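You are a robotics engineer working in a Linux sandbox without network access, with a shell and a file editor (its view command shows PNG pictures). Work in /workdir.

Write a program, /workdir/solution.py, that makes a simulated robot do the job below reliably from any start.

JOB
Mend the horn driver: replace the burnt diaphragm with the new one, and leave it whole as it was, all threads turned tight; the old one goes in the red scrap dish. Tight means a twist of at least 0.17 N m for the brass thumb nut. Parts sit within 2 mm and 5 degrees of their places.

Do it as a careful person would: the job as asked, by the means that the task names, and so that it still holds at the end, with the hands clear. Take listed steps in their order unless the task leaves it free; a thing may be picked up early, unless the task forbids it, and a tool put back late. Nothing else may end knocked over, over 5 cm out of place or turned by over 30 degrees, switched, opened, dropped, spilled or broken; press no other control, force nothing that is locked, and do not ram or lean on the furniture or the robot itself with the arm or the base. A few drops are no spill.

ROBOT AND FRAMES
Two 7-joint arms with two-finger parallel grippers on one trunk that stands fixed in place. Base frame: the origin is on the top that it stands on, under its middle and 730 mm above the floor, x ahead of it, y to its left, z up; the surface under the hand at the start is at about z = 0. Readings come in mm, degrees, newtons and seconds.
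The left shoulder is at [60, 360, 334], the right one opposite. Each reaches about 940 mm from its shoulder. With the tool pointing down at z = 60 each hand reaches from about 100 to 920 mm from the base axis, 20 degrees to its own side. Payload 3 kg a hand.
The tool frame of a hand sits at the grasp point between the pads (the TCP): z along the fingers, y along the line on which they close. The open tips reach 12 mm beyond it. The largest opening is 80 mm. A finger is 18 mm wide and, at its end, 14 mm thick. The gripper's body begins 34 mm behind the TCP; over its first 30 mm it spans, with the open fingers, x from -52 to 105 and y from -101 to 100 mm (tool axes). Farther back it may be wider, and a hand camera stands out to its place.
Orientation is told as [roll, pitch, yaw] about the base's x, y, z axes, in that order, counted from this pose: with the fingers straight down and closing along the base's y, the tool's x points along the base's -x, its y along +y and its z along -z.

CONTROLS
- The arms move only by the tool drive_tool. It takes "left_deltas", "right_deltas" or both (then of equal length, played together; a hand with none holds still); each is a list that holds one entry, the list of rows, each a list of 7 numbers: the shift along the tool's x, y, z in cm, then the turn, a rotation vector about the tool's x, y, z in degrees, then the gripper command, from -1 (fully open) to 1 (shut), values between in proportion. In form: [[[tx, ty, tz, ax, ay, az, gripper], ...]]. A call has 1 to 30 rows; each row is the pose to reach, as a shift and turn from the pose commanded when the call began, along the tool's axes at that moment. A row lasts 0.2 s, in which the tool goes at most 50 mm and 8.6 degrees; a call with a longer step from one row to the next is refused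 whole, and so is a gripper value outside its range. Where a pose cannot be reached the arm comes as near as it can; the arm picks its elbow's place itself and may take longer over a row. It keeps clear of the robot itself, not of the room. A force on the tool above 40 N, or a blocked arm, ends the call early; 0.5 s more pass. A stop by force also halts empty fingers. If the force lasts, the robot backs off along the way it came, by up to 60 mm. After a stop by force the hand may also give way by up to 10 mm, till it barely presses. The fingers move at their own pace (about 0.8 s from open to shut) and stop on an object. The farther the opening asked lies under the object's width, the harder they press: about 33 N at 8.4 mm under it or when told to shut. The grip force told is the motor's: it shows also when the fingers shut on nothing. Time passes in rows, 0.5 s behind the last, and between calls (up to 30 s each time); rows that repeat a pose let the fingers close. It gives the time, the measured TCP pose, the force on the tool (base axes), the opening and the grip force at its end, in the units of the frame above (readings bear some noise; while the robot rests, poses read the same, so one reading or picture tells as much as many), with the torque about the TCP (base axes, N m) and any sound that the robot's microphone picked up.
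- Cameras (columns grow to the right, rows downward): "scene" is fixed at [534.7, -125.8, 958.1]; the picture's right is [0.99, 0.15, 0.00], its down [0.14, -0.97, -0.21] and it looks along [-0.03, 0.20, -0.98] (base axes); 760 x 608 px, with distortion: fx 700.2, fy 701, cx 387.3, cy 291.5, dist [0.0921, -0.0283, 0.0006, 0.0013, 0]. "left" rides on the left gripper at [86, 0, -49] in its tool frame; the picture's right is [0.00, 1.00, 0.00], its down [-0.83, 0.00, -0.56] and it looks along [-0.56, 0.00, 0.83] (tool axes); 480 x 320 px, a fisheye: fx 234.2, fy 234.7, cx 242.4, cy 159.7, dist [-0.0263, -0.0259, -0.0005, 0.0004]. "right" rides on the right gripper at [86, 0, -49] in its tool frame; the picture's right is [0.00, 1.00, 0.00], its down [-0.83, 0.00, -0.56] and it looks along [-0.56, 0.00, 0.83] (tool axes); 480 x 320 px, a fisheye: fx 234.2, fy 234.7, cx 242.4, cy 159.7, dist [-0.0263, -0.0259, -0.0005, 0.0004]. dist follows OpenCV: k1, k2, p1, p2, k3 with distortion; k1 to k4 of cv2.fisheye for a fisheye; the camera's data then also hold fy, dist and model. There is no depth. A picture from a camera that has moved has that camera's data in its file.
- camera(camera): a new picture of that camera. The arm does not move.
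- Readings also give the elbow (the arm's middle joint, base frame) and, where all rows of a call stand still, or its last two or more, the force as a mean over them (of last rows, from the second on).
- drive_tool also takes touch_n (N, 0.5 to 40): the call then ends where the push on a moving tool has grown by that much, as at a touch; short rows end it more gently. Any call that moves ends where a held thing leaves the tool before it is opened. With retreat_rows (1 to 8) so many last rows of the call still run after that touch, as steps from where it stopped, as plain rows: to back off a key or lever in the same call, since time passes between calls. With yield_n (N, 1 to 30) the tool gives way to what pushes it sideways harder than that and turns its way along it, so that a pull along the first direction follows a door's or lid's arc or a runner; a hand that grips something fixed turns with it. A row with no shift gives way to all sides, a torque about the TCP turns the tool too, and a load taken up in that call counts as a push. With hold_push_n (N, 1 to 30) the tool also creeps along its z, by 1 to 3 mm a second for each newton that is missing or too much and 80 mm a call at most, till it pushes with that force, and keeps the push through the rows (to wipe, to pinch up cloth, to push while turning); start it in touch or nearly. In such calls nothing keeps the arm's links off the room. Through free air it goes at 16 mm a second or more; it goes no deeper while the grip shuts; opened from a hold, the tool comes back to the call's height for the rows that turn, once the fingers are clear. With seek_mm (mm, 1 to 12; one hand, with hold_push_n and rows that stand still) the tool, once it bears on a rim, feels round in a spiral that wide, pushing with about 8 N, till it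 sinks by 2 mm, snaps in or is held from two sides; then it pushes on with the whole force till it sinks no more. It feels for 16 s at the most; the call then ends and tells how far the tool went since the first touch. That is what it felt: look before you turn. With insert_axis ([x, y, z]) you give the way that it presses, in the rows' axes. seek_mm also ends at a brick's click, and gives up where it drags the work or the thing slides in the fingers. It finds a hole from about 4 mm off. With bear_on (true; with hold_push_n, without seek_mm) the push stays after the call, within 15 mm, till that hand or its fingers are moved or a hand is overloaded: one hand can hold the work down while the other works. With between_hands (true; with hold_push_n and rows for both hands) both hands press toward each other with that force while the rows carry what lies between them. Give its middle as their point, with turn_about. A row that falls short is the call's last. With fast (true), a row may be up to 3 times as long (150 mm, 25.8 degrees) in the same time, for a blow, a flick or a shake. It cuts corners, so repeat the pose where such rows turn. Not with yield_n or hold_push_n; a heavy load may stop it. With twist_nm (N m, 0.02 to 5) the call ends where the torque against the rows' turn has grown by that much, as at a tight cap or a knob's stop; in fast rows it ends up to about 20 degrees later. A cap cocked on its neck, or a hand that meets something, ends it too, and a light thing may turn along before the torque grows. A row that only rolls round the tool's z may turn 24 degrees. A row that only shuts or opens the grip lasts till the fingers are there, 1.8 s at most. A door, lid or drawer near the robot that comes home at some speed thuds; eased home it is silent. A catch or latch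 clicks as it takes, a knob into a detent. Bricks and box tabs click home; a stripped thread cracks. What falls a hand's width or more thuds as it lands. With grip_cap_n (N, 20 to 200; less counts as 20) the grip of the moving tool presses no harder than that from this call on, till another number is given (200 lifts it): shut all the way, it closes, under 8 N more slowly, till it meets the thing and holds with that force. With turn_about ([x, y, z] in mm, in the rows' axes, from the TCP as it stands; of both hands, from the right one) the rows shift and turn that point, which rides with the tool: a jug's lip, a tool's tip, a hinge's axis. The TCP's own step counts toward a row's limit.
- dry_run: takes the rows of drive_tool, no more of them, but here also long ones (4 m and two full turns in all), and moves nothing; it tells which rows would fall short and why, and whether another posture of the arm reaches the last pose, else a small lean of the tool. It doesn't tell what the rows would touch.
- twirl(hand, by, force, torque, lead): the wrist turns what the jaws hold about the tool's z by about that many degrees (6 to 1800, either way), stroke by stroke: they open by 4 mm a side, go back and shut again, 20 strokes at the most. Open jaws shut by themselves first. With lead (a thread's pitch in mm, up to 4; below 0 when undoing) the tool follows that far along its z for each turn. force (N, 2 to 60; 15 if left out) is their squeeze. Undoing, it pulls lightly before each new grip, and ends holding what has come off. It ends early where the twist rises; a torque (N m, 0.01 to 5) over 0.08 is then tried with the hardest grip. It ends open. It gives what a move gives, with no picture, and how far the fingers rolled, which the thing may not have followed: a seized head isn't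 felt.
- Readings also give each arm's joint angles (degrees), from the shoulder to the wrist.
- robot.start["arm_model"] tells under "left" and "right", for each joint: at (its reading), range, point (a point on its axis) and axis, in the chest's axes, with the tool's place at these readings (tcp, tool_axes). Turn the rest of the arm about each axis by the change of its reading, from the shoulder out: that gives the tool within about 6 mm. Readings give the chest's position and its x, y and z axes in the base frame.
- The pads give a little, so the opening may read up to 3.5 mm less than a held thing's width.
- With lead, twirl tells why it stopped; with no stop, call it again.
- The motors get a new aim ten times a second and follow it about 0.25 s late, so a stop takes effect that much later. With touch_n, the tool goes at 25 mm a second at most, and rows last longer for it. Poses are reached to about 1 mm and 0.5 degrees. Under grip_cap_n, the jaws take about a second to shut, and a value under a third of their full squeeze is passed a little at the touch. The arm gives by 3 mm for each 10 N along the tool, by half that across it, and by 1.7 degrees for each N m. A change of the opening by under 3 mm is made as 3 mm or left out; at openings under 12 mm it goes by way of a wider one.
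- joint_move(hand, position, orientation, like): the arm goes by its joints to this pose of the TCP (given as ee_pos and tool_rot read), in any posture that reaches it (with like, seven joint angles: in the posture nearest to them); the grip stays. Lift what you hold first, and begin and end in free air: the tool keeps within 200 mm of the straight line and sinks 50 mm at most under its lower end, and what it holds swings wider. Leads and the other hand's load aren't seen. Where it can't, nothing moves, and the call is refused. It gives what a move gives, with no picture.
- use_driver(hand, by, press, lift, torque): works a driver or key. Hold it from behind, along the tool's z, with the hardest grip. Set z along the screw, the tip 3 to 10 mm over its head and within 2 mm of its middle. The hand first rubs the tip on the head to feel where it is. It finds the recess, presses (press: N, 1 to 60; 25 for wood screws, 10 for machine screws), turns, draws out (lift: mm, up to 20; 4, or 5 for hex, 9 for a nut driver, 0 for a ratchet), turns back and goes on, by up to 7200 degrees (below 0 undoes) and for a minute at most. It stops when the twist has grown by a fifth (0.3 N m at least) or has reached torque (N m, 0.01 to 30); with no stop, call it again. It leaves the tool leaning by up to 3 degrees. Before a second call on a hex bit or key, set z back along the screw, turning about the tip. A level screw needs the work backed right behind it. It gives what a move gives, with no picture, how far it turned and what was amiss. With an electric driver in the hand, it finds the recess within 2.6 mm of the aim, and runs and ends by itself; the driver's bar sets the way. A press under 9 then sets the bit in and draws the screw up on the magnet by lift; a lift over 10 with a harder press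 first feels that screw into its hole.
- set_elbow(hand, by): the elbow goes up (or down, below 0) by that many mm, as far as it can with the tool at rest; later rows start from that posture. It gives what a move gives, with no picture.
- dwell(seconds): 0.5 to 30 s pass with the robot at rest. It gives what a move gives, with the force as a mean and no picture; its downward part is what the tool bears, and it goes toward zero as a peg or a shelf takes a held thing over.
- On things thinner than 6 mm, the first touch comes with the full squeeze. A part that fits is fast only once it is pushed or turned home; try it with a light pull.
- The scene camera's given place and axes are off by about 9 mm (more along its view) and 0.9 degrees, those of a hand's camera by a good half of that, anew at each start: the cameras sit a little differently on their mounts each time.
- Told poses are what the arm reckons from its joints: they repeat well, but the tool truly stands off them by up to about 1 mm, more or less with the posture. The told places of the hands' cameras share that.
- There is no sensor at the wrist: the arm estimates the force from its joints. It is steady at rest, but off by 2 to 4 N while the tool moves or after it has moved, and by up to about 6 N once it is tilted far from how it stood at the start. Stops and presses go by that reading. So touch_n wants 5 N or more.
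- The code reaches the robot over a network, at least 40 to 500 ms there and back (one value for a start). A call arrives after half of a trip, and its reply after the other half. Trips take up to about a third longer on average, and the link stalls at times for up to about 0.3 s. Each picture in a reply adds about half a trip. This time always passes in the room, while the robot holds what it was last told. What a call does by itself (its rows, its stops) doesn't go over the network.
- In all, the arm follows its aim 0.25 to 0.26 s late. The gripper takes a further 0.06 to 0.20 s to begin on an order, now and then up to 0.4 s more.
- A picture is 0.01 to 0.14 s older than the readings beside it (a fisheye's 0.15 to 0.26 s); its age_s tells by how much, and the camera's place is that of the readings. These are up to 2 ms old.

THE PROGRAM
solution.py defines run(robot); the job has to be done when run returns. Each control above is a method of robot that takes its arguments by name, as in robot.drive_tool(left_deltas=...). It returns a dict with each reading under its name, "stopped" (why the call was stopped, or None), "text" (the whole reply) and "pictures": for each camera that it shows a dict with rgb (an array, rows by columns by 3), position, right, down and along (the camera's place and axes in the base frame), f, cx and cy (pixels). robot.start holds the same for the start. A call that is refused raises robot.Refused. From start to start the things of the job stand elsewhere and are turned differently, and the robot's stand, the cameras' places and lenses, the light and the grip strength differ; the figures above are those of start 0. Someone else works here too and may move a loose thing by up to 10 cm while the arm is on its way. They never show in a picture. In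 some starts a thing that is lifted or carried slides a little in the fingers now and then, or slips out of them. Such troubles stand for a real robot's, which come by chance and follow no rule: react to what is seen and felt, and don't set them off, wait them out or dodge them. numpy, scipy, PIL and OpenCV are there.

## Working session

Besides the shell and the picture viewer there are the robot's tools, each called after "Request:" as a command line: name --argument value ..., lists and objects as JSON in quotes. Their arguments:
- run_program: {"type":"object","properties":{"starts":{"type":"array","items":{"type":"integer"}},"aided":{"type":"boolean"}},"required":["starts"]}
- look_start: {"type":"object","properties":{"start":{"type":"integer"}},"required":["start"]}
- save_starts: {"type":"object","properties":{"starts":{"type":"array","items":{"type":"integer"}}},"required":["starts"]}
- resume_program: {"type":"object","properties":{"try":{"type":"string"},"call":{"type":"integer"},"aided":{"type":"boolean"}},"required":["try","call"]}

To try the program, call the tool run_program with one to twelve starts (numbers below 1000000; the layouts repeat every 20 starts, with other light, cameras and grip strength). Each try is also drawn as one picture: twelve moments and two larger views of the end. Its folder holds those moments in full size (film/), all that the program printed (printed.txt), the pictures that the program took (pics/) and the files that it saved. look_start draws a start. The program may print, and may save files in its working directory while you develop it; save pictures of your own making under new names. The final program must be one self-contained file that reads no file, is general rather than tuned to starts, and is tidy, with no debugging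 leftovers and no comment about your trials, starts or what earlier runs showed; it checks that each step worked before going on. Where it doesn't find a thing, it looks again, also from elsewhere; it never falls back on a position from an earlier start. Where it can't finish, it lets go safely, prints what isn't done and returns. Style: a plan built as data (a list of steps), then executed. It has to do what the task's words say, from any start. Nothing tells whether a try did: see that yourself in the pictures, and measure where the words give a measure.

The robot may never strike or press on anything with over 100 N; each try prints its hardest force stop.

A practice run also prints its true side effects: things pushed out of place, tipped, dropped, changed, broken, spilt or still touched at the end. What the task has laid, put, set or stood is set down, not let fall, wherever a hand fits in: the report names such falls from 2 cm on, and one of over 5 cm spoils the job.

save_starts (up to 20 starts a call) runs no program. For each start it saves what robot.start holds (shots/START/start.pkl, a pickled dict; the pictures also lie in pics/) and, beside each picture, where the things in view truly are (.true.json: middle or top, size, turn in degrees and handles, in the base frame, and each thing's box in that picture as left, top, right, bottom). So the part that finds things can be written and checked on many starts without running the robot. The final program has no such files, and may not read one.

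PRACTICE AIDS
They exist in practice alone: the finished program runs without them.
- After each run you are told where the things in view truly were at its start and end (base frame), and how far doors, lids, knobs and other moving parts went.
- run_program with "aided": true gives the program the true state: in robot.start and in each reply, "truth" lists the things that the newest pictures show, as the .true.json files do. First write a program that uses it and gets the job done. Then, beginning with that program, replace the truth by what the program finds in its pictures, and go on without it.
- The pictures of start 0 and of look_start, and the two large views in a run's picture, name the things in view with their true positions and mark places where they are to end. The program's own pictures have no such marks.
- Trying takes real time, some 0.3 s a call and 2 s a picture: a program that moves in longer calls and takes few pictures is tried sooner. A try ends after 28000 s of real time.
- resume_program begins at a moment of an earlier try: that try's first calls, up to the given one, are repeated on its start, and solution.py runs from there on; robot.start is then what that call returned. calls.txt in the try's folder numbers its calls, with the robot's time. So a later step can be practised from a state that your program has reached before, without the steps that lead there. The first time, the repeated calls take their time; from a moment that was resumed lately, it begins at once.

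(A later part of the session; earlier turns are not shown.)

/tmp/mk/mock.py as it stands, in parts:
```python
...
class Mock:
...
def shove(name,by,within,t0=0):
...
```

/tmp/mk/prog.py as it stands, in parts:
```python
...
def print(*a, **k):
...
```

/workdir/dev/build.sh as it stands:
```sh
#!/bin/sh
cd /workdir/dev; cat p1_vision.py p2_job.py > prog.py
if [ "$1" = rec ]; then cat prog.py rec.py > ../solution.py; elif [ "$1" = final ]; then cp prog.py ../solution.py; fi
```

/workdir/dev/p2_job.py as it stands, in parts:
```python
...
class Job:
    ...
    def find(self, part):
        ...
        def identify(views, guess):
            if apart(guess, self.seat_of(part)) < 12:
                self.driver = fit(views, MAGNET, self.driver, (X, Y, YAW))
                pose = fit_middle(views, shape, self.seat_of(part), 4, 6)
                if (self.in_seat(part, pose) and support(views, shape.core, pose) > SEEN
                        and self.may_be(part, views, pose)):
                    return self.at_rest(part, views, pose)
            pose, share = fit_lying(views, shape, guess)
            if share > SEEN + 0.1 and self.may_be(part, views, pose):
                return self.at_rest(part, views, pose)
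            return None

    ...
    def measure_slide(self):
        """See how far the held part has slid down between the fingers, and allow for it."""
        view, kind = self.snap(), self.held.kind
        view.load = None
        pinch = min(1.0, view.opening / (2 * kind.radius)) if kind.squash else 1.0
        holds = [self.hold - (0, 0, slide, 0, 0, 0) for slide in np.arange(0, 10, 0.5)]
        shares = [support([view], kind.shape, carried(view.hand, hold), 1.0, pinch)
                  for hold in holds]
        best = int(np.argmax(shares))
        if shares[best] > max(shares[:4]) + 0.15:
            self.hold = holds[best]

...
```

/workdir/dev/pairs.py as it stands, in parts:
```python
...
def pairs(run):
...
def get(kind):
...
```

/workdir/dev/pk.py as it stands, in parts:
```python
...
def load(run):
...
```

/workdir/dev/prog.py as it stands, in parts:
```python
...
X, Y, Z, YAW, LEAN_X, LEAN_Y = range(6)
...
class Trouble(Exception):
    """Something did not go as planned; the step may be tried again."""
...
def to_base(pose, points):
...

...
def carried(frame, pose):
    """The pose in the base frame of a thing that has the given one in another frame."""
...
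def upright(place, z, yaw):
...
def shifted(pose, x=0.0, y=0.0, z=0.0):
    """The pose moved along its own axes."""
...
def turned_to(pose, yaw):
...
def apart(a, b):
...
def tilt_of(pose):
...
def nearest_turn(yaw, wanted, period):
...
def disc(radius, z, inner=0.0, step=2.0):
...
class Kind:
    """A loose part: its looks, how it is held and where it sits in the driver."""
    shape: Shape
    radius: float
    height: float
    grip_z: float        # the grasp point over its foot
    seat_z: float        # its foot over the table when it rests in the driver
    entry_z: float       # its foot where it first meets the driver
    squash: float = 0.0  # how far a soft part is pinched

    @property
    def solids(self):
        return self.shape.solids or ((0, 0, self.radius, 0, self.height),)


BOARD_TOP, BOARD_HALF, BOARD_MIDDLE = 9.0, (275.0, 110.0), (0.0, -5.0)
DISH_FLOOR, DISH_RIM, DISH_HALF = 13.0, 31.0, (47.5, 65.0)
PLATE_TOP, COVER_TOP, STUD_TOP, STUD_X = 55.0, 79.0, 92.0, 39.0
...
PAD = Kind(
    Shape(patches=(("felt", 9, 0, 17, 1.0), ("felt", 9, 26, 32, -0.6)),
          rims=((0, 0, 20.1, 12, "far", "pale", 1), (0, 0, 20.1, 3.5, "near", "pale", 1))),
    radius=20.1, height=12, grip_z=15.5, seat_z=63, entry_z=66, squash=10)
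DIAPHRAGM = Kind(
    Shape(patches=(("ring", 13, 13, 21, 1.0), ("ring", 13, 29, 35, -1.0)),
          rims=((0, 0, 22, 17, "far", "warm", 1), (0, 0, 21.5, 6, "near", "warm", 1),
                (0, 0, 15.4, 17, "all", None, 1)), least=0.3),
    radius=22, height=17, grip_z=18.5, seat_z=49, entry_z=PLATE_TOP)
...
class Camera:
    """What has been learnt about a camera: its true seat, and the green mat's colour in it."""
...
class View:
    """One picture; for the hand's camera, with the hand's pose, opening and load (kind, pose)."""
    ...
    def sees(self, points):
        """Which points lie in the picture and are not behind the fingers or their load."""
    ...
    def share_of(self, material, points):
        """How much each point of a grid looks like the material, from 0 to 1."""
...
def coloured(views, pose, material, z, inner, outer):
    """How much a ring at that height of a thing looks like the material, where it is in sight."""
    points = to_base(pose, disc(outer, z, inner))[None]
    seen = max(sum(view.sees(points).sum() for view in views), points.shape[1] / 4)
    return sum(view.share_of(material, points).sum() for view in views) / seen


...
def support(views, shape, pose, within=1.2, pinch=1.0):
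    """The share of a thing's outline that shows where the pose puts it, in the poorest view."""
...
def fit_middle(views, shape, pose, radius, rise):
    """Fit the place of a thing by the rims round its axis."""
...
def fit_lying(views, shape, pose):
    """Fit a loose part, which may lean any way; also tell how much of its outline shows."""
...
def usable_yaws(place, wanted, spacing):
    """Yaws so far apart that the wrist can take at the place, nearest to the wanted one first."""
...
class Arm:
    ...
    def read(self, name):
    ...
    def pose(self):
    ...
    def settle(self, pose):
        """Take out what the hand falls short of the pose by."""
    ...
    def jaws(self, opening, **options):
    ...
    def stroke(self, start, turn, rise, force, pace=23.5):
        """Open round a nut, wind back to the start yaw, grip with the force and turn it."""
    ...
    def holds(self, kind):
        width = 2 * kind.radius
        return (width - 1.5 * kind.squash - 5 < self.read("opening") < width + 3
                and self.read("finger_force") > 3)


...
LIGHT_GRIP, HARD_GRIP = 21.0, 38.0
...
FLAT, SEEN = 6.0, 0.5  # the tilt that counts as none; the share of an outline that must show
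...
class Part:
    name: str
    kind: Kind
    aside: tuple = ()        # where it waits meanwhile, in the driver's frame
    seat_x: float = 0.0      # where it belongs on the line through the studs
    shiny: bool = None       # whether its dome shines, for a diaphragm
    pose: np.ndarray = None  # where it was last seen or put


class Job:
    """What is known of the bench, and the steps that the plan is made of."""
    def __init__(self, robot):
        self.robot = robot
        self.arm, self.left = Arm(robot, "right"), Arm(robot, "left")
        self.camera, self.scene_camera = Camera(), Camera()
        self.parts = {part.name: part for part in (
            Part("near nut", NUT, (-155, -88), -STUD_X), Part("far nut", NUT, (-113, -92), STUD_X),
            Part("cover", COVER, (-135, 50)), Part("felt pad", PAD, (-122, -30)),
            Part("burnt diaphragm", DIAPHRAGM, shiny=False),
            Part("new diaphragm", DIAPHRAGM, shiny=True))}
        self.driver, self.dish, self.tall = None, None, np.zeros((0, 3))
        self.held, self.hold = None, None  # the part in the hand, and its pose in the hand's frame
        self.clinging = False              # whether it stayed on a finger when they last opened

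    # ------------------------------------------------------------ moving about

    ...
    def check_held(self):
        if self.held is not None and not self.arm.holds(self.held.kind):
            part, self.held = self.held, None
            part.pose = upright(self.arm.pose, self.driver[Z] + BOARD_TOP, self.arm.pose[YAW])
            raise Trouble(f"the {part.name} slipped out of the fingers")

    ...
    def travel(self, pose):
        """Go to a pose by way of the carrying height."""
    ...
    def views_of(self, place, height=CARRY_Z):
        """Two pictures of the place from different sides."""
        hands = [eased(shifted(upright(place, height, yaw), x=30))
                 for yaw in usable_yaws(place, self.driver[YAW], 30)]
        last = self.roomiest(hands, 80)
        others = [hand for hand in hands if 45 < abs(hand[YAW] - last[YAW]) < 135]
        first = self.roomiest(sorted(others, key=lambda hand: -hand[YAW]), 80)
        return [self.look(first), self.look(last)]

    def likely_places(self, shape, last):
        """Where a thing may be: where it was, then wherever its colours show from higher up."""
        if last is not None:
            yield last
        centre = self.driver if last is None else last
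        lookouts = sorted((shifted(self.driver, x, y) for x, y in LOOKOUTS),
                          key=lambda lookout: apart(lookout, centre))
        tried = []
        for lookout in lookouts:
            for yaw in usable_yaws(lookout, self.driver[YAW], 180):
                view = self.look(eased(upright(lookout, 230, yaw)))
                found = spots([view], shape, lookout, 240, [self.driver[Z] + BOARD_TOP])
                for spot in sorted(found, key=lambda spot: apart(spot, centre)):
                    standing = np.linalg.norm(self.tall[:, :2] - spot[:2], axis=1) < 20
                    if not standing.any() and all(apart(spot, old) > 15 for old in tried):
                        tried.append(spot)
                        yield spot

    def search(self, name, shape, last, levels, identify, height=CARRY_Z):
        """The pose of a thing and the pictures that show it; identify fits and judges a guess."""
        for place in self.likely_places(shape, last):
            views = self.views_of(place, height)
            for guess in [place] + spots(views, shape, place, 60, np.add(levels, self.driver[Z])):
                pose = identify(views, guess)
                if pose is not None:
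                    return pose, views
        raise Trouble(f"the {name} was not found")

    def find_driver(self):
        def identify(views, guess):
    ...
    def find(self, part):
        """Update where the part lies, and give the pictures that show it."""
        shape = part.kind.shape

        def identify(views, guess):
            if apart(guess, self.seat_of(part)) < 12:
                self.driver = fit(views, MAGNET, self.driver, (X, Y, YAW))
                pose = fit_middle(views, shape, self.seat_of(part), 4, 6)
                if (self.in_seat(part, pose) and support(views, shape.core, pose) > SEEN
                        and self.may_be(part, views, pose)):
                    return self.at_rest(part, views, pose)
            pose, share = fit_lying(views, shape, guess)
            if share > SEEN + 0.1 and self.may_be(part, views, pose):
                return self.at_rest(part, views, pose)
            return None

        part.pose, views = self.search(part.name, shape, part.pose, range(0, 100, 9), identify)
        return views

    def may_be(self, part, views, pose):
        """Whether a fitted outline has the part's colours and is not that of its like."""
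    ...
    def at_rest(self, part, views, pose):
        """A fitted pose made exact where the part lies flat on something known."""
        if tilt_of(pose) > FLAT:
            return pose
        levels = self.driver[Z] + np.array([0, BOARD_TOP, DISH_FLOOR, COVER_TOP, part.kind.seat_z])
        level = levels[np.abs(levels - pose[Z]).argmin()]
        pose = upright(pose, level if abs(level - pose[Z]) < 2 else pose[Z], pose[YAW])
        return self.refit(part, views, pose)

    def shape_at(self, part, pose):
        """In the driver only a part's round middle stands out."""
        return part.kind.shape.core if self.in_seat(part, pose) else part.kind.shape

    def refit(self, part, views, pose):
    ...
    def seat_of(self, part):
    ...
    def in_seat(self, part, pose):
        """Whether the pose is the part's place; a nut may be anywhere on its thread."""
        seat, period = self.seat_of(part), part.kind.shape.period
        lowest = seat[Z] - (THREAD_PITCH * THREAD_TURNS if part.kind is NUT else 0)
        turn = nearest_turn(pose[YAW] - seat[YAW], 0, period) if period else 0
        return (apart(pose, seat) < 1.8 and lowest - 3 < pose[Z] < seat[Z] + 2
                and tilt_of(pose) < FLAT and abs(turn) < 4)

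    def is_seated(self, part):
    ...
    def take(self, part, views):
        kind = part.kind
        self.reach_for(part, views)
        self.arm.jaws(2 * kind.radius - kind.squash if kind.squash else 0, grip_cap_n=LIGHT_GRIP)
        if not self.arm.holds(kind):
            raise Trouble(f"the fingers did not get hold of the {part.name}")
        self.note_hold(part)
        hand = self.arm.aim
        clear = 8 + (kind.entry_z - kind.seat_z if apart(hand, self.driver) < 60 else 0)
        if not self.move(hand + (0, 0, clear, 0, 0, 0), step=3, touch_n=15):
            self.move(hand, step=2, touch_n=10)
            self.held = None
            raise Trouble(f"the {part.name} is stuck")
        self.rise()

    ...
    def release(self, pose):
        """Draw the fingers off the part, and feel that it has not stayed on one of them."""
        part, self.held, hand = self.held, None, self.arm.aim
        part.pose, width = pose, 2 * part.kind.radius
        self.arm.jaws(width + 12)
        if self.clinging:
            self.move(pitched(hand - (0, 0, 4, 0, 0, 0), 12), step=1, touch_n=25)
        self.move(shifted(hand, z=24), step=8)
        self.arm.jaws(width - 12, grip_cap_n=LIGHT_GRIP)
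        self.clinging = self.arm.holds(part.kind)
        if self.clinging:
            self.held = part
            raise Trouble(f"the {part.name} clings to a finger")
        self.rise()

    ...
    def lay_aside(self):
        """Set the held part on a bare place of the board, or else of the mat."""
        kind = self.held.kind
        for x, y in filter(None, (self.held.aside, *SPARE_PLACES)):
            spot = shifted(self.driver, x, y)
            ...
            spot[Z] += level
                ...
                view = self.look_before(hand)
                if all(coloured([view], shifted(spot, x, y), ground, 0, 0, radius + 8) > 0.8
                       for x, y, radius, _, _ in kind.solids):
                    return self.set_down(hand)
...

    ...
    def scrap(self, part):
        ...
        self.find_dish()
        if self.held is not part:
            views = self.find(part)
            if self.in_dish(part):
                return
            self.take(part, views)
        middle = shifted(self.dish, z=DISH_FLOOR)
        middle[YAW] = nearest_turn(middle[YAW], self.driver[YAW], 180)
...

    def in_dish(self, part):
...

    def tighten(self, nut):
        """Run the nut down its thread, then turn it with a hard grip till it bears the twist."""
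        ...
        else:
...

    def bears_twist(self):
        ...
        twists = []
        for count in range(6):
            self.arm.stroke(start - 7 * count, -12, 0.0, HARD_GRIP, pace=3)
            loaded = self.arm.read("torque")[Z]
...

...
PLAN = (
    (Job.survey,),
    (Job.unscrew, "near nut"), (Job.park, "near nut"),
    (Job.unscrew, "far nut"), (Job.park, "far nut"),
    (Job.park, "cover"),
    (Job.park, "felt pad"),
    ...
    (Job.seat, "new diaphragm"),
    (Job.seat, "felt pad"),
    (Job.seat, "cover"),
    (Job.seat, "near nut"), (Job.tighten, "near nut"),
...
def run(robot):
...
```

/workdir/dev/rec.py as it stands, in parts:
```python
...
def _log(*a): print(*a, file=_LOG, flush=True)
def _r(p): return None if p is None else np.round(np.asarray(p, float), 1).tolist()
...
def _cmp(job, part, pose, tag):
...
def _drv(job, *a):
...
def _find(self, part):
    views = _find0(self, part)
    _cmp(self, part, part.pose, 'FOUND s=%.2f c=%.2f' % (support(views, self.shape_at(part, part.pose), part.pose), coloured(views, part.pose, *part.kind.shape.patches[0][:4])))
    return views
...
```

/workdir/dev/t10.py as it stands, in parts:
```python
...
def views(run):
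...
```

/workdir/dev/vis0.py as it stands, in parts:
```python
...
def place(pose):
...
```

```bash
cd /workdir/dev; cp p1_vision.py p1_v011.bak; cp p2_job.py p2_v011.bak; python3 - <<'E'
import re
def sub(s,a,b):
    assert s.count(a)==1,(s.count(a),a); return s.replace(a,b)
v=open('p1_vision.py').read()
v=sub(v,'''    squash: float = 0.0  # how far a soft part is pinched

    @property
    def solids(self):
        return self.shape.solids or ((0, 0, self.radius, 0, self.height),)
''','''    squash: float = 0.0  # how far a soft part gives in the grip
    play: float = 0.0    # how far it can lie off the middle of its seat
    inset: tuple = ()    # the rims that stand out in the driver, if not those round its axis

    @property
    def solids(self):
        return self.shape.solids or ((0, 0, self.radius, 0, self.height),)

    @property
    def seated_shape(self):
        return replace(self.shape, rims=self.inset) if self.inset else self.shape.core
''')
v=sub(v,'''          rims=((0, 0, 20.1, 12, "far", "pale", 1), (0, 0, 20.1, 3.5, "near", "pale", 1))),
    radius=20.1, height=12, grip_z=15.5, seat_z=63, entry_z=66, squash=10)''','''          rims=((0, 0, 20.1, 12, "all", "pale", 1),)),
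    radius=20.1, height=12, grip_z=15.5, seat_z=63, entry_z=66, squash=16, play=2,
    inset=((0, 0, 20, 12, "far", None, 1), (0, 0, 20, 3, "near", "tint", -1)))''')
v=sub(v,'''    """How much a ring at that height of a thing looks like the material, where it is in sight."""
    points = to_base(pose, disc(outer, z, inner))[None]
    seen = max(sum(view.sees(points).sum() for view in views), points.shape[1] / 4)
    return sum(view.share_of(material, points).sum() for view in views) / seen
''','''    """How much a ring at that height of a thing looks like the material, in the best view."""
    points = to_base(pose, disc(outer, z, inner))[None]
    return max(view.share_of(material, points).sum() / max(view.sees(points).sum(), 20)
               for view in views)


def is_bare(view, pose, material, radius):
    """Whether next to nothing but the material shows round the place."""
    points = to_base(pose, disc(radius, 0))[None]
    return np.mean(view.sees(points) - view.share_of(material, points)) < 0.15
''')
open('p1_vision.py','w').write(v)

j=open('p2_job.py').read()
j=sub(j,'''        return (width - 1.5 * kind.squash - 5 < self.read("opening") < width + 3''','''        return (width - kind.squash - 5 < self.read("opening") < width + 3''')
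j=sub(j,'''    pose: np.ndarray = None  # where it was last seen or put
''','''    pose: np.ndarray = None  # where it was last seen or put
    fallen: bool = False     # whether it fell there, so that it has to be set down anew
''')
j=sub(j,'''        self.clinging = False              # whether it stayed on a finger when they last opened
''','''        self.clinging = False              # whether it stayed on a finger when they last opened
        self.slant = 0.0                   # the turn of the pictures, changed after a vain search
''')
j=sub(j,'''            part, self.held = self.held, None
            part.pose = upright(''','''            part, self.held = self.held, None
            part.fallen = True
            part.pose = upright(''')
j=sub(j,'''                 for yaw in usable_yaws(place, self.driver[YAW], 30)]
        last =''','''                 for yaw in usable_yaws(place, self.driver[YAW] + self.slant, 30)]
        last =''')
j=sub(j,'''            for yaw in usable_yaws(lookout, self.driver[YAW], 180):''','''            for yaw in usable_yaws(lookout, self.driver[YAW] + self.slant, 180):''')
j=sub(j,'''                if pose is not None:
                    return pose, views
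        raise Trouble(f"the {name} was not found")''','''                if pose is not None:
                    self.slant = 0.0
                    return pose, views
        self.slant = nearest_turn(self.slant + 70, 0, 180)
        raise Trouble(f"the {name} was not found")''')
j=sub(j,'''        shape = part.kind.shape

        def identify(views, guess):''','''        shape, seated_shape = part.kind.shape, part.kind.seated_shape

        def identify(views, guess):''')
j=sub(j,'''                pose = fit_middle(views, shape, self.seat_of(part), 4, 6)
                if (self.in_seat(part, pose) and support(views, shape.core, pose) > SEEN''','''                pose = fit_middle(views, seated_shape, self.seat_of(part), 4, 6)
                if (self.in_seat(part, pose) and support(views, seated_shape, pose) > SEEN''')
j=sub(j,'''        """In the driver only a part's round middle stands out."""
        return part.kind.shape.core if self.in_seat(part, pose) else part.kind.shape''','''        return part.kind.seated_shape if self.in_seat(part, pose) else part.kind.shape''')
j=sub(j,'''        return (apart(pose, seat) < 1.8 and lowest - 3 < pose[Z] < seat[Z] + 2''','''        return (apart(pose, seat) < 1.8 + part.kind.play and lowest - 3 < pose[Z] < seat[Z] + 2''')
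j=sub(j,'''        self.arm.jaws(2 * kind.radius - kind.squash if kind.squash else 0, grip_cap_n=LIGHT_GRIP)''','''        self.arm.jaws(0, grip_cap_n=LIGHT_GRIP)''')
j=sub(j,'''        part.pose, width = pose, 2 * part.kind.radius
''','''        part.pose, part.fallen, width = pose, False, 2 * part.kind.radius
''')
j=sub(j,'''                if all(coloured([view], shifted(spot, x, y), ground, 0, 0, radius + 8) > 0.8
''','''                if all(is_bare(view, shifted(spot, x, y), ground, radius + 8)
''')
j=sub(j,'''            if self.in_dish(part):
                return
''','''            if self.in_dish(part) and not part.fallen:
                return
''')
j=sub(j,'''        views = self.find(part)
        if self.is_seated(part):
            return
        self.take(part, views)
        if tilt_of''','''        views = self.find(part)
        if self.is_seated(part) and not part.fallen:
            return
        self.take(part, views)
        if tilt_of''')
j=sub(j,'''    def tighten(self, nut):''','''    def centre(self, part):
        """Nudge a part that has play into the middle of its seat, by two pinches crosswise."""
        self.seat(part)
        seat, width = self.seat_of(part), 2 * part.kind.radius
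        if apart(part.pose, seat) < 1.0:
            return
        for yaw in usable_yaws(seat, seat[YAW] + 45, 90)[:2]:
            hand = shifted(turned_to(seat, yaw), z=part.kind.grip_z + 1.5)
            self.arm.asked_opening = width + 12
            self.travel(hand)
            self.arm.settle(hand)
            self.arm.jaws(width - 3, grip_cap_n=LIGHT_GRIP)
            self.arm.jaws(width + 12)
        self.find(part)
        if not self.is_seated(part) or apart(part.pose, self.seat_of(part)) > 1.5:
            raise Trouble(f"the {part.name} lies off the middle")

    def tighten(self, nut):''')
j=sub(j,'''        for count in range(6):
            self.arm.stroke(start - 7''','''        for count in range(10):
            self.arm.stroke(start - 7''')
j=sub(j,'''    (Job.seat, "felt pad"),
''','''    (Job.seat, "felt pad"), (Job.centre, "felt pad"),
''')
open('p2_job.py','w').write(j)
E
./build.sh; sed -n '120,$p' mock.py; grep -n "coloured" prog.py
```

```text
            if s.held is None:
                s.open[k]=want; s.force=20 if want<1 else 0
                for c in sorted(s.parts.values(),key=lambda c:-c.p[2]-c.h):
                    q=R.T@(c.p+c.R@[0,0,c.h]-p)
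                    if np.hypot(*q[:2])<6 and -11<q[2]<12 and want<2*c.r:
                        s.held=c; s.open[k]=2*c.r-.3 if c.name!='pad' else want+3; s.force=20; s.carry=0
                        if c.turns is None: c.p=c.p-R[:,1]*q[1]
                        s.rel=(R.T@(c.p-p),R.T@c.R); break
        return s.reply(stopped)
    def report(s):
        print('clock %.0f calls %d pics %d'%(s.clock,s.calls,s.pics),{n:(((b.p-s.D)@s.DR).round(1).tolist(),b.turns) for n,b in s.parts.items()})
def drop(name,after,to,skip=0):
    st=dict(n=skip,last=None)
    def e(s):
        b=s.held
        if b is not None and b.name==name and b.turns is None and s.carry>after:
            if st['n']: st['n']-=1; s.carry=-1e9; return False
            s.held=None; s.force=0; b.p=b.p+[*to,0]; b.R=Rz(s.rng.uniform(0,360)); b.p[2]=s.floor(b)[0]; print('   EVENT drop',name,((b.p-s.D)@s.DR).round()); return True
    return e
def slide(name,mm,skip=0):
    st=dict(n=skip)
    def e(s):
        if s.held is not None and s.held.name==name and s.held.turns is None and s.carry>60:
            if st['n']: st['n']-=1; s.carry=-1e9; return False
            s.rel=(s.rel[0]+[0,0,mm],s.rel[1]); print('   EVENT slide',name); return True
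    return e
def shove(name,by,within,t0=0):
    def e(s):
        b=s.dish if name=='dish' else s.parts[name]
        if s.clock>t0 and s.held is not b and np.linalg.norm(s.p['right']-b.p)<within:
            b.p=b.p+[*by,0]
            if name!='dish': b.R=np.eye(3); b.p[2]=s.floor(b)[0]
            print('   EVENT shove',name,((b.p-s.D)@s.DR).round()); return True
    return e
if __name__=='__main__':
    import prog
    case=sys.argv[1]
    m={'a':lambda:Mock(0),'b':lambda:Mock(1,new=(633-3,47+3,5.7,31),dish=(492,151,77),events=[slide('new',5),slide('n0',5,1)]),
       'c':lambda:Mock(2,new=(541,60,10,0),events=[drop('n0',200,(10,-30)),drop('cover',200,(0,-20),1),drop('new',120,(20,-70)),shove('pad',(30,-80),70,300),shove('dish',(-60,30),170)]),
 'd':lambda:Mock(3,new=(600,-10,0,0),events=[shove('n0',(-60,-65),90,400),shove('pad',(40,-60),70,300),shove('new',(-70,-50),80,250),shove('cover',(-70,-60),90,350)])}[case]()
    t=time.time(); prog.run(m); m.report(); print('real',time.time()-t)
333:def coloured(views, pose, material, z, inner, outer):
880:        if not -10 < pose[Z] < 110 or coloured(views, pose, *part.kind.shape.patches[0][:4]) < 0.4:
883:            return part.shiny == (coloured(views, pose, "scorched", 12, 0, 10) < 0.5)
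1111:        if coloured([self.look_before(hand)], middle, "dish", 0, 0, 36) < 0.7:
```

```bash
cd /workdir/dev; sed -i "s/if c.name!='pad' else want+3/if c.name!='pad' else max(want,27)/" mock.py; (timeout 500 python3 mock.py b 2>&1 | tail -8) & (timeout 500 python3 mock.py d 2>&1 | tail -12); wait; python3 - <<'E'
import t10,prog as G,numpy as np
S,V=t10.views('011_start35')
j=G.Job.__new__(G.Job); j.parts={}
part=G.Part('new',G.DIAPHRAGM,shiny=True)
for ks in ([38,39],[51,52]):
    vs=[V[k] for k in ks]; pose,share=G.fit_lying(vs,G.DIAPHRAGM.shape,np.array([629,47,9,45,0,0.])); print(share,j.may_be(part,vs,pose))
E
```

```text
   EVENT slide new
   EVENT slide n0
The horn driver is mended.
clock 806 calls 286 pics 93 {'n0': ([-39.0, -0.0, 79.0], 6.06), 'n1': ([39.0, 0.0, 79.0], 6.06), 'cover': ([0.0, 0.0, 55.0], None), 'pad': ([0.0, 0.0, 63.0], None), 'burnt': ([155.3, 48.6, 13.0], None), 'new': ([0.0, 0.0, 49.0], None)}
real 74.32337093353271
   EVENT shove new [  33. -127.    0.]
seat new diaphragm: the new diaphragm is no longer where it was
   EVENT shove pad [-136. -100.    9.]
   EVENT shove n0 [-243.  -92.    9.]
seat felt pad: the felt pad is no longer where it was
seat felt pad: the felt pad does not sit in its place
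   EVENT shove cover [-227.   57.    9.]
seat cover: the cover is no longer where it was
The horn driver is mended.
clock 1058 calls 380 pics 134 {'n0': ([-39.0, -0.0, 79.0], 6.06), 'n1': ([39.0, 0.0, 79.0], 6.06), 'cover': ([0.0, 0.0, 55.0], None), 'pad': ([0.0, 0.0, 63.0], None), 'burnt': ([217.9, -4.6, 13.0], None), 'new': ([0.0, 0.0, 49.0], None)}
real 100.12134075164795
0.8817204301075269 True
0.8913043478260869 True
```

```bash
cd /workdir/dev; cat > t28.py <<'E'
import pk,pairs,prog as G,numpy as np
np.set_printoptions(precision=2,suppress=True,linewidth=170)
for n in (34,36,37,38,39,40,42):
    S=pk.load('011_start%d'%n); cam=G.Camera()
    for s in S[1:7]: G.View(s['pic'],cam)
    for s in S:
        if 'measure_slide' in s['tag'] and s['held'][0]=='felt pad':
            cam.mount=s['mount']; v=G.View(s['pic'],cam,pairs.hand(s),s['read']['right_opening']); hold=s['held'][1]
            t=[t for t in s['truth'] if 'pad' in t['name']][0]
            print(n,'true slide',round(G.to_base(G.carried(v.hand,hold),(0,0,6))[2]-t['centre'][2],1),'tilt',t['tilt'])
            for sh in (G.PAD.shape,G.PAD.seated_shape):
                print('   ',np.array([G.support([v],sh,G.carried(v.hand,hold-(0,0,d,0,0,0)),1.0,v.opening/40.2) for d in np.arange(0,10,.5)]))
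E
python3 t28.py
```

```text
34 true slide 1.8 tilt 6
    [0.19 0.27 0.17 0.15 0.12 0.1  0.08 0.12 0.15 0.21 0.17 0.31 0.29 0.31 0.19 0.06 0.15 0.25 0.29 0.25]
    [0.24 0.4  0.36 0.2  0.2  0.2  0.2  0.16 0.24 0.32 0.42 0.48 0.32 0.26 0.1  0.1  0.1  0.14 0.14 0.18]
36 true slide -0.0 tilt 13
    [0.18 0.16 0.22 0.26 0.24 0.22 0.2  0.22 0.24 0.22 0.16 0.2  0.26 0.22 0.38 0.36 0.24 0.14 0.18 0.18]
    [0.16 0.16 0.2  0.22 0.26 0.26 0.3  0.32 0.28 0.28 0.28 0.2  0.16 0.16 0.12 0.12 0.14 0.16 0.2  0.26]
37 true slide 1.7 tilt 8
    [0.24 0.16 0.22 0.24 0.24 0.24 0.31 0.29 0.31 0.33 0.37 0.27 0.2  0.12 0.27 0.27 0.24 0.18 0.18 0.18]
    [0.36 0.38 0.38 0.38 0.42 0.52 0.56 0.46 0.26 0.18 0.28 0.22 0.18 0.16 0.14 0.12 0.06 0.06 0.08 0.1 ]
38 true slide -0.6 tilt 8
    [0.18 0.36 0.38 0.4  0.12 0.16 0.1  0.12 0.36 0.44 0.44 0.3  0.2  0.16 0.22 0.24 0.26 0.24 0.18 0.22]
    [0.16 0.3  0.3  0.22 0.08 0.1  0.14 0.24 0.2  0.32 0.32 0.18 0.16 0.24 0.22 0.22 0.26 0.3  0.36 0.38]
38 true slide -0.6 tilt 0
    [0.54 0.32 0.24 0.28 0.26 0.24 0.14 0.18 0.2  0.16 0.12 0.1  0.16 0.2  0.28 0.5  0.5  0.42 0.3  0.3 ]
    [0.44 0.3  0.2  0.22 0.3  0.3  0.26 0.22 0.16 0.14 0.24 0.24 0.26 0.22 0.22 0.2  0.2  0.16 0.2  0.18]
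39 true slide 0.6 tilt 0
    [0.6  0.54 0.36 0.22 0.16 0.18 0.16 0.12 0.12 0.14 0.14 0.2  0.18 0.16 0.2  0.28 0.5  0.5  0.46 0.42]
    [0.8  0.62 0.26 0.22 0.16 0.22 0.2  0.24 0.22 0.2  0.22 0.2  0.14 0.14 0.14 0.18 0.2  0.22 0.2  0.22]
40 true slide -0.1 tilt 0
    [0.66 0.42 0.28 0.12 0.12 0.16 0.18 0.2  0.16 0.2  0.22 0.22 0.24 0.2  0.18 0.4  0.58 0.58 0.58 0.3 ]
    [0.94 0.4  0.28 0.22 0.26 0.28 0.3  0.26 0.18 0.22 0.2  0.2  0.22 0.2  0.16 0.22 0.16 0.08 0.16 0.18]
42 true slide 1.2 tilt 14
    [0.28 0.28 0.26 0.26 0.26 0.28 0.32 0.3  0.26 0.42 0.22 0.16 0.24 0.28 0.36 0.18 0.22 0.28 0.22 0.2 ]
    [0.22 0.24 0.22 0.26 0.28 0.3  0.4  0.5  0.4  0.28 0.18 0.22 0.28 0.18 0.14 0.12 0.16 0.12 0.12 0.1 ]
```

```bash
cd /workdir/dev; cat > ed.py <<'E'
class F:
    def __init__(s,p): s.p=p; s.t=open(p).read()
    def sub(s,a,b):
        assert s.t.count(a)==1,(s.t.count(a),a); s.t=s.t.replace(a,b)
    def save(s): open(s.p,'w').write(s.t)
E
python3 - <<'E'
from ed import F
v=F('p1_vision.py'); j=F('p2_job.py')
v.sub('''    inset: tuple = ()    # the rims that stand out in the driver, if not those round its axis
''','''    top_rims: tuple = () # rims to go by on the bench, where shadow swallows its lower edge
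''')
v.sub('''    def seated_shape(self):
        return replace(self.shape, rims=self.inset) if self.inset else self.shape.core
''','''    def lying_shape(self):
        return replace(self.shape, rims=self.top_rims or self.shape.rims)
''')
v.sub('''          rims=((0, 0, 20.1, 12, "all", "pale", 1),)),''','''          rims=((0, 0, 20, 12, "far", None, 1), (0, 0, 20, 3, "near", "tint", -1))),''')
v.sub('''    inset=((0, 0, 20, 12, "far", None, 1), (0, 0, 20, 3, "near", "tint", -1)))''','''    top_rims=((0, 0, 20.1, 12, "all", "pale", 1),))''')
j.sub('''        shape, seated_shape = part.kind.shape, part.kind.seated_shape
''','''        shape = part.kind.shape
''')
j.sub('''fit_middle(views, seated_shape, self''','''fit_middle(views, shape, self''')
j.sub('''support(views, seated_shape, pose) > SEEN''','''support(views, shape.core, pose) > SEEN''')
j.sub('''fit_lying(views, shape, guess)''','''fit_lying(views, part.kind.lying_shape, guess)''')
j.sub('''        return part.kind.seated_shape if self.in_seat(part, pose) else part.kind.shape''','''        """In the driver only a part's round middle stands out."""
        return part.kind.shape.core if self.in_seat(part, pose) else part.kind.lying_shape''')
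j.sub('''        if shares[best] > max(shares[:4]) + 0.15:''','''        if shares[best] > max(SEEN, max(shares[:4]) + 0.15):''')
v.save(); j.save()
E
./build.sh
cat > t29.py <<'E'
import pk,pairs,prog as G,numpy as np,glob,os
K={'near nut':G.NUT,'far nut':G.NUT,'cover':G.COVER,'felt pad':G.PAD,'burnt diaphragm':G.DIAPHRAGM,'new diaphragm':G.DIAPHRAGM}
R={}
for r in sorted(glob.glob('../runs/011_*')):
    S=pk.load(os.path.basename(r)); cam=G.Camera()
    for s in S[1:7]: G.View(s['pic'],cam)
    for s in S:
        if 'measure_slide' in s['tag']:
            kind=K[s['held'][0]]; cam.mount=s['mount']; v=G.View(s['pic'],cam,pairs.hand(s),s['read']['right_opening']); hold=s['held'][1]
            sh=[G.support([v],kind.shape,G.carried(v.hand,hold-(0,0,d,0,0,0)),1.0,v.opening/40.2 if kind.squash else 1) for d in np.arange(0,10,.5)]
            R.setdefault(s['held'][0],[]).append('%.2f@%.1f'%(max(sh),np.argmax(sh)/2))
for k in R: print(k,*R[k])
E
python3 t29.py
```

```text
new diaphragm 0.67@0.5 0.55@0.5 0.33@0.0 0.36@0.0 0.70@0.5 0.38@0.0 0.45@0.0
felt pad 0.48@5.5 0.32@3.5 0.56@3.0 0.38@9.5 0.44@0.0 0.80@0.0 0.94@0.0 0.50@3.5
cover 0.71@0.0 0.27@0.0 0.64@0.0 0.57@0.0 0.45@0.0 0.26@0.0 0.51@0.0
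near nut 0.76@0.0 0.32@0.0 0.65@0.0 0.69@0.0 0.71@0.0 0.58@0.0 0.38@0.0
far nut 0.79@0.0 0.38@0.0 0.96@0.0 0.83@0.5 0.56@0.0 0.31@0.0 0.86@0.0
```

```bash
cd /workdir/dev; python3 - <<'E'
from ed import F
j=F('p2_job.py')
j.sub('''        if shares[best] > max(SEEN, max(shares[:4]) + 0.15):''','''        if shares[best] > max(shares[:4]) + 0.15:''')
j.save()
r=F('rec.py')
r.sub('''    _cmp(self, part, part.pose, 'FOUND s=''','''    if part.name == 'felt pad' and apart(part.pose, self.driver) < 6: _log('    PADOFF', _r(part.pose[:2] - self.driver[:2])); _drv(self)
    _cmp(self, part, part.pose, 'FOUND s=''')
r.save()
E
./build.sh rec; (timeout 500 python3 mock.py a 2>&1 | tail -8) & (timeout 500 python3 mock.py d 2>&1 | tail -12); wait
```

```text
The horn driver is mended.
clock 794 calls 284 pics 91 {'n0': ([-39.0, -0.0, 79.0], 6.06), 'n1': ([39.0, 0.0, 79.0], 6.06), 'cover': ([0.0, 0.0, 55.0], None), 'pad': ([0.0, 0.0, 63.0], None), 'burnt': ([218.8, -5.2, 13.0], None), 'new': ([0.0, 0.0, 49.0], None)}
real 100.85261416435242
   EVENT shove new [  33. -127.    0.]
seat new diaphragm: the new diaphragm is no longer where it was
   EVENT shove pad [-136. -100.    9.]
   EVENT shove n0 [-243.  -92.    9.]
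seat felt pad: the felt pad is no longer where it was
seat felt pad: the felt pad does not sit in its place
   EVENT shove cover [-227.   57.    9.]
seat cover: the cover is no longer where it was
The horn driver is mended.
clock 1058 calls 380 pics 134 {'n0': ([-39.0, -0.0, 79.0], 6.06), 'n1': ([39.0, 0.0, 79.0], 6.06), 'cover': ([0.0, 0.0, 55.0], None), 'pad': ([0.0, 0.0, 63.0], None), 'burnt': ([217.9, -4.6, 13.0], None), 'new': ([0.0, 0.0, 49.0], None)}
real 169.00126695632935
```

```bash
cd /workdir/dev; cat > t30.py <<'E'
import mock,prog as G,numpy as np
from mock import *
np.set_printoptions(precision=1,suppress=True)
m=Mock(3,new=(600,-10,0,0),events=[shove('n0',(-60,-65),90,400),shove('pad',(40,-60),70,300),shove('new',(-70,-50),80,250),shove('cover',(-70,-60),90,350)])
f=G.Job.find
def find(self,part):
    v=f(self,part)
    if 'pad' in part.name: print('found',part.pose,m.parts['pad'].p,self.driver)
    return v
G.Job.find=find
ms=G.Job.measure_slide
def meas(self): ms(self); print('hold',self.held.name,self.hold)
G.Job.measure_slide=meas
G.PLAN=G.PLAN[:11]
G.run(m)
E
timeout 550 python3 t30.py
```

```text
found [417.    7.   63.1  45.    0.    0. ] [417.   7.  63.] [417.    7.    0.1  45.    0.    0. ]
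   EVENT shove new [  33. -127.    0.]
seat new diaphragm: the new diaphragm is no longer where it was
hold new diaphragm [  0.    0.  -18.4   0.   -0.    0. ]
found [ 351.7 -100.4    9.1   45.     0.     0. ] [ 351.7 -100.4    9. ] [417.    7.    0.1  44.9   0.    0. ]
   EVENT shove pad [-136. -100.    9.]
   EVENT shove n0 [-243.  -92.    9.]
seat felt pad: the felt pad is no longer where it was
found [ 392.6 -161.7    7.7   45.    -7.3  -11.4] [ 391.7 -160.4    9. ] [417.    7.    0.1  44.9   0.    0. ]
hold felt pad [ -0.2   0.  -15.5   0.    0.    0. ]
found [415.4   9.3  65.9  45.    4.5  13.2] [415.4   9.2  66. ] [417.    7.    0.1  45.    0.    0. ]
seat felt pad: the felt pad does not sit in its place
found [415.4   9.2  66.   45.    4.4  13.1] [415.4   9.2  66. ] [417.    7.    0.1  45.    0.    0. ]
hold felt pad [ -0.1   0.  -15.7   0.   -0.    0.1]
found [416.9   7.1  63.1  45.    0.    0. ] [417.   7.  63.] [417.    7.    0.1  45.    0.    0. ]
found [417.    7.1  63.1  45.    0.    0. ] [417.   7.  63.] [417.    7.    0.1  45.    0.    0. ]
The horn driver is mended.
```

```bash
cd /workdir/dev; python3 - <<'E'
from ed import F
j=F('p2_job.py')
j.sub('''        if tilt_of(pose) > FLAT:
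            return pose
        levels = self.driver[Z] + np.array([0, BOARD_TOP, DISH_FLOOR, COVER_TOP, part.kind.seat_z])
        level = levels[np.abs(levels - pose[Z]).argmin()]
        pose = upright(pose, level if abs(level - pose[Z]) < 2 else pose[Z], pose[YAW])
        return self.refit(part, views, pose)
''','''        levels = self.driver[Z] + np.array([0, BOARD_TOP, DISH_FLOOR, COVER_TOP, part.kind.seat_z])
        level = levels[np.abs(levels - pose[Z]).argmin()]
        flat = upright(pose, level if abs(level - pose[Z]) < 2 else pose[Z], pose[YAW])
        flat, shape = self.refit(part, views, flat), part.kind.lying_shape
        leans = support(views, shape, pose) > support(views, shape, flat) + 0.08
        return pose if leans and tilt_of(pose) > FLAT else flat
''')
j.save()
E
./build.sh rec
cat > t31.py <<'E'
import pairs,numpy as np,sys
import prog as G
from collections import Counter
np.set_printoptions(precision=1,suppress=True,linewidth=170)
for kind in ('PAD','DIAPHRAGM','COVER','NUT'):
  n=0; S=[]
  for p in pairs.get(kind):
    c=np.array(p['true']['centre']); K=getattr(G,kind)
    if c[2]>50 and c[2]!=72: continue
    j=G.Job.__new__(G.Job); j.driver=p['driver']; part=G.Part('x',K,shiny={'new':True,'bur':False}.get(p['name'][:3])); j.parts={}
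    pose,share=G.fit_lying(p['views'],K.lying_shape,G.upright(c+(5,-4,0),c[2]-K.height/2,45))
    ok=j.may_be(part,p['views'],pose); r=j.at_rest(part,p['views'],pose); e=G.to_base(r,(0,0,K.height/2))-c; n+=1; S.append(share)
    if not ok or share<0.68 or abs(G.tilt_of(r)-p['true']['tilt'])>4 or np.linalg.norm(e)>2: print(p['run'],p['k'],p['name'],ok,round(share,2),round(G.tilt_of(r)),p['true']['tilt'],e)
  print(kind,n,min(S))
E
time timeout 550 python3 t31.py
```

```text
PAD 11 0.82
011_start35 36 burnt diaphragm True 0.66 0 0 [ 1.4  0.3 -0.4]
DIAPHRAGM 34 0.6559139784946236
COVER 8 0.75
NUT 17 0.88
real	0m48.894s
user	0m43.274s
sys	0m0.684s
```

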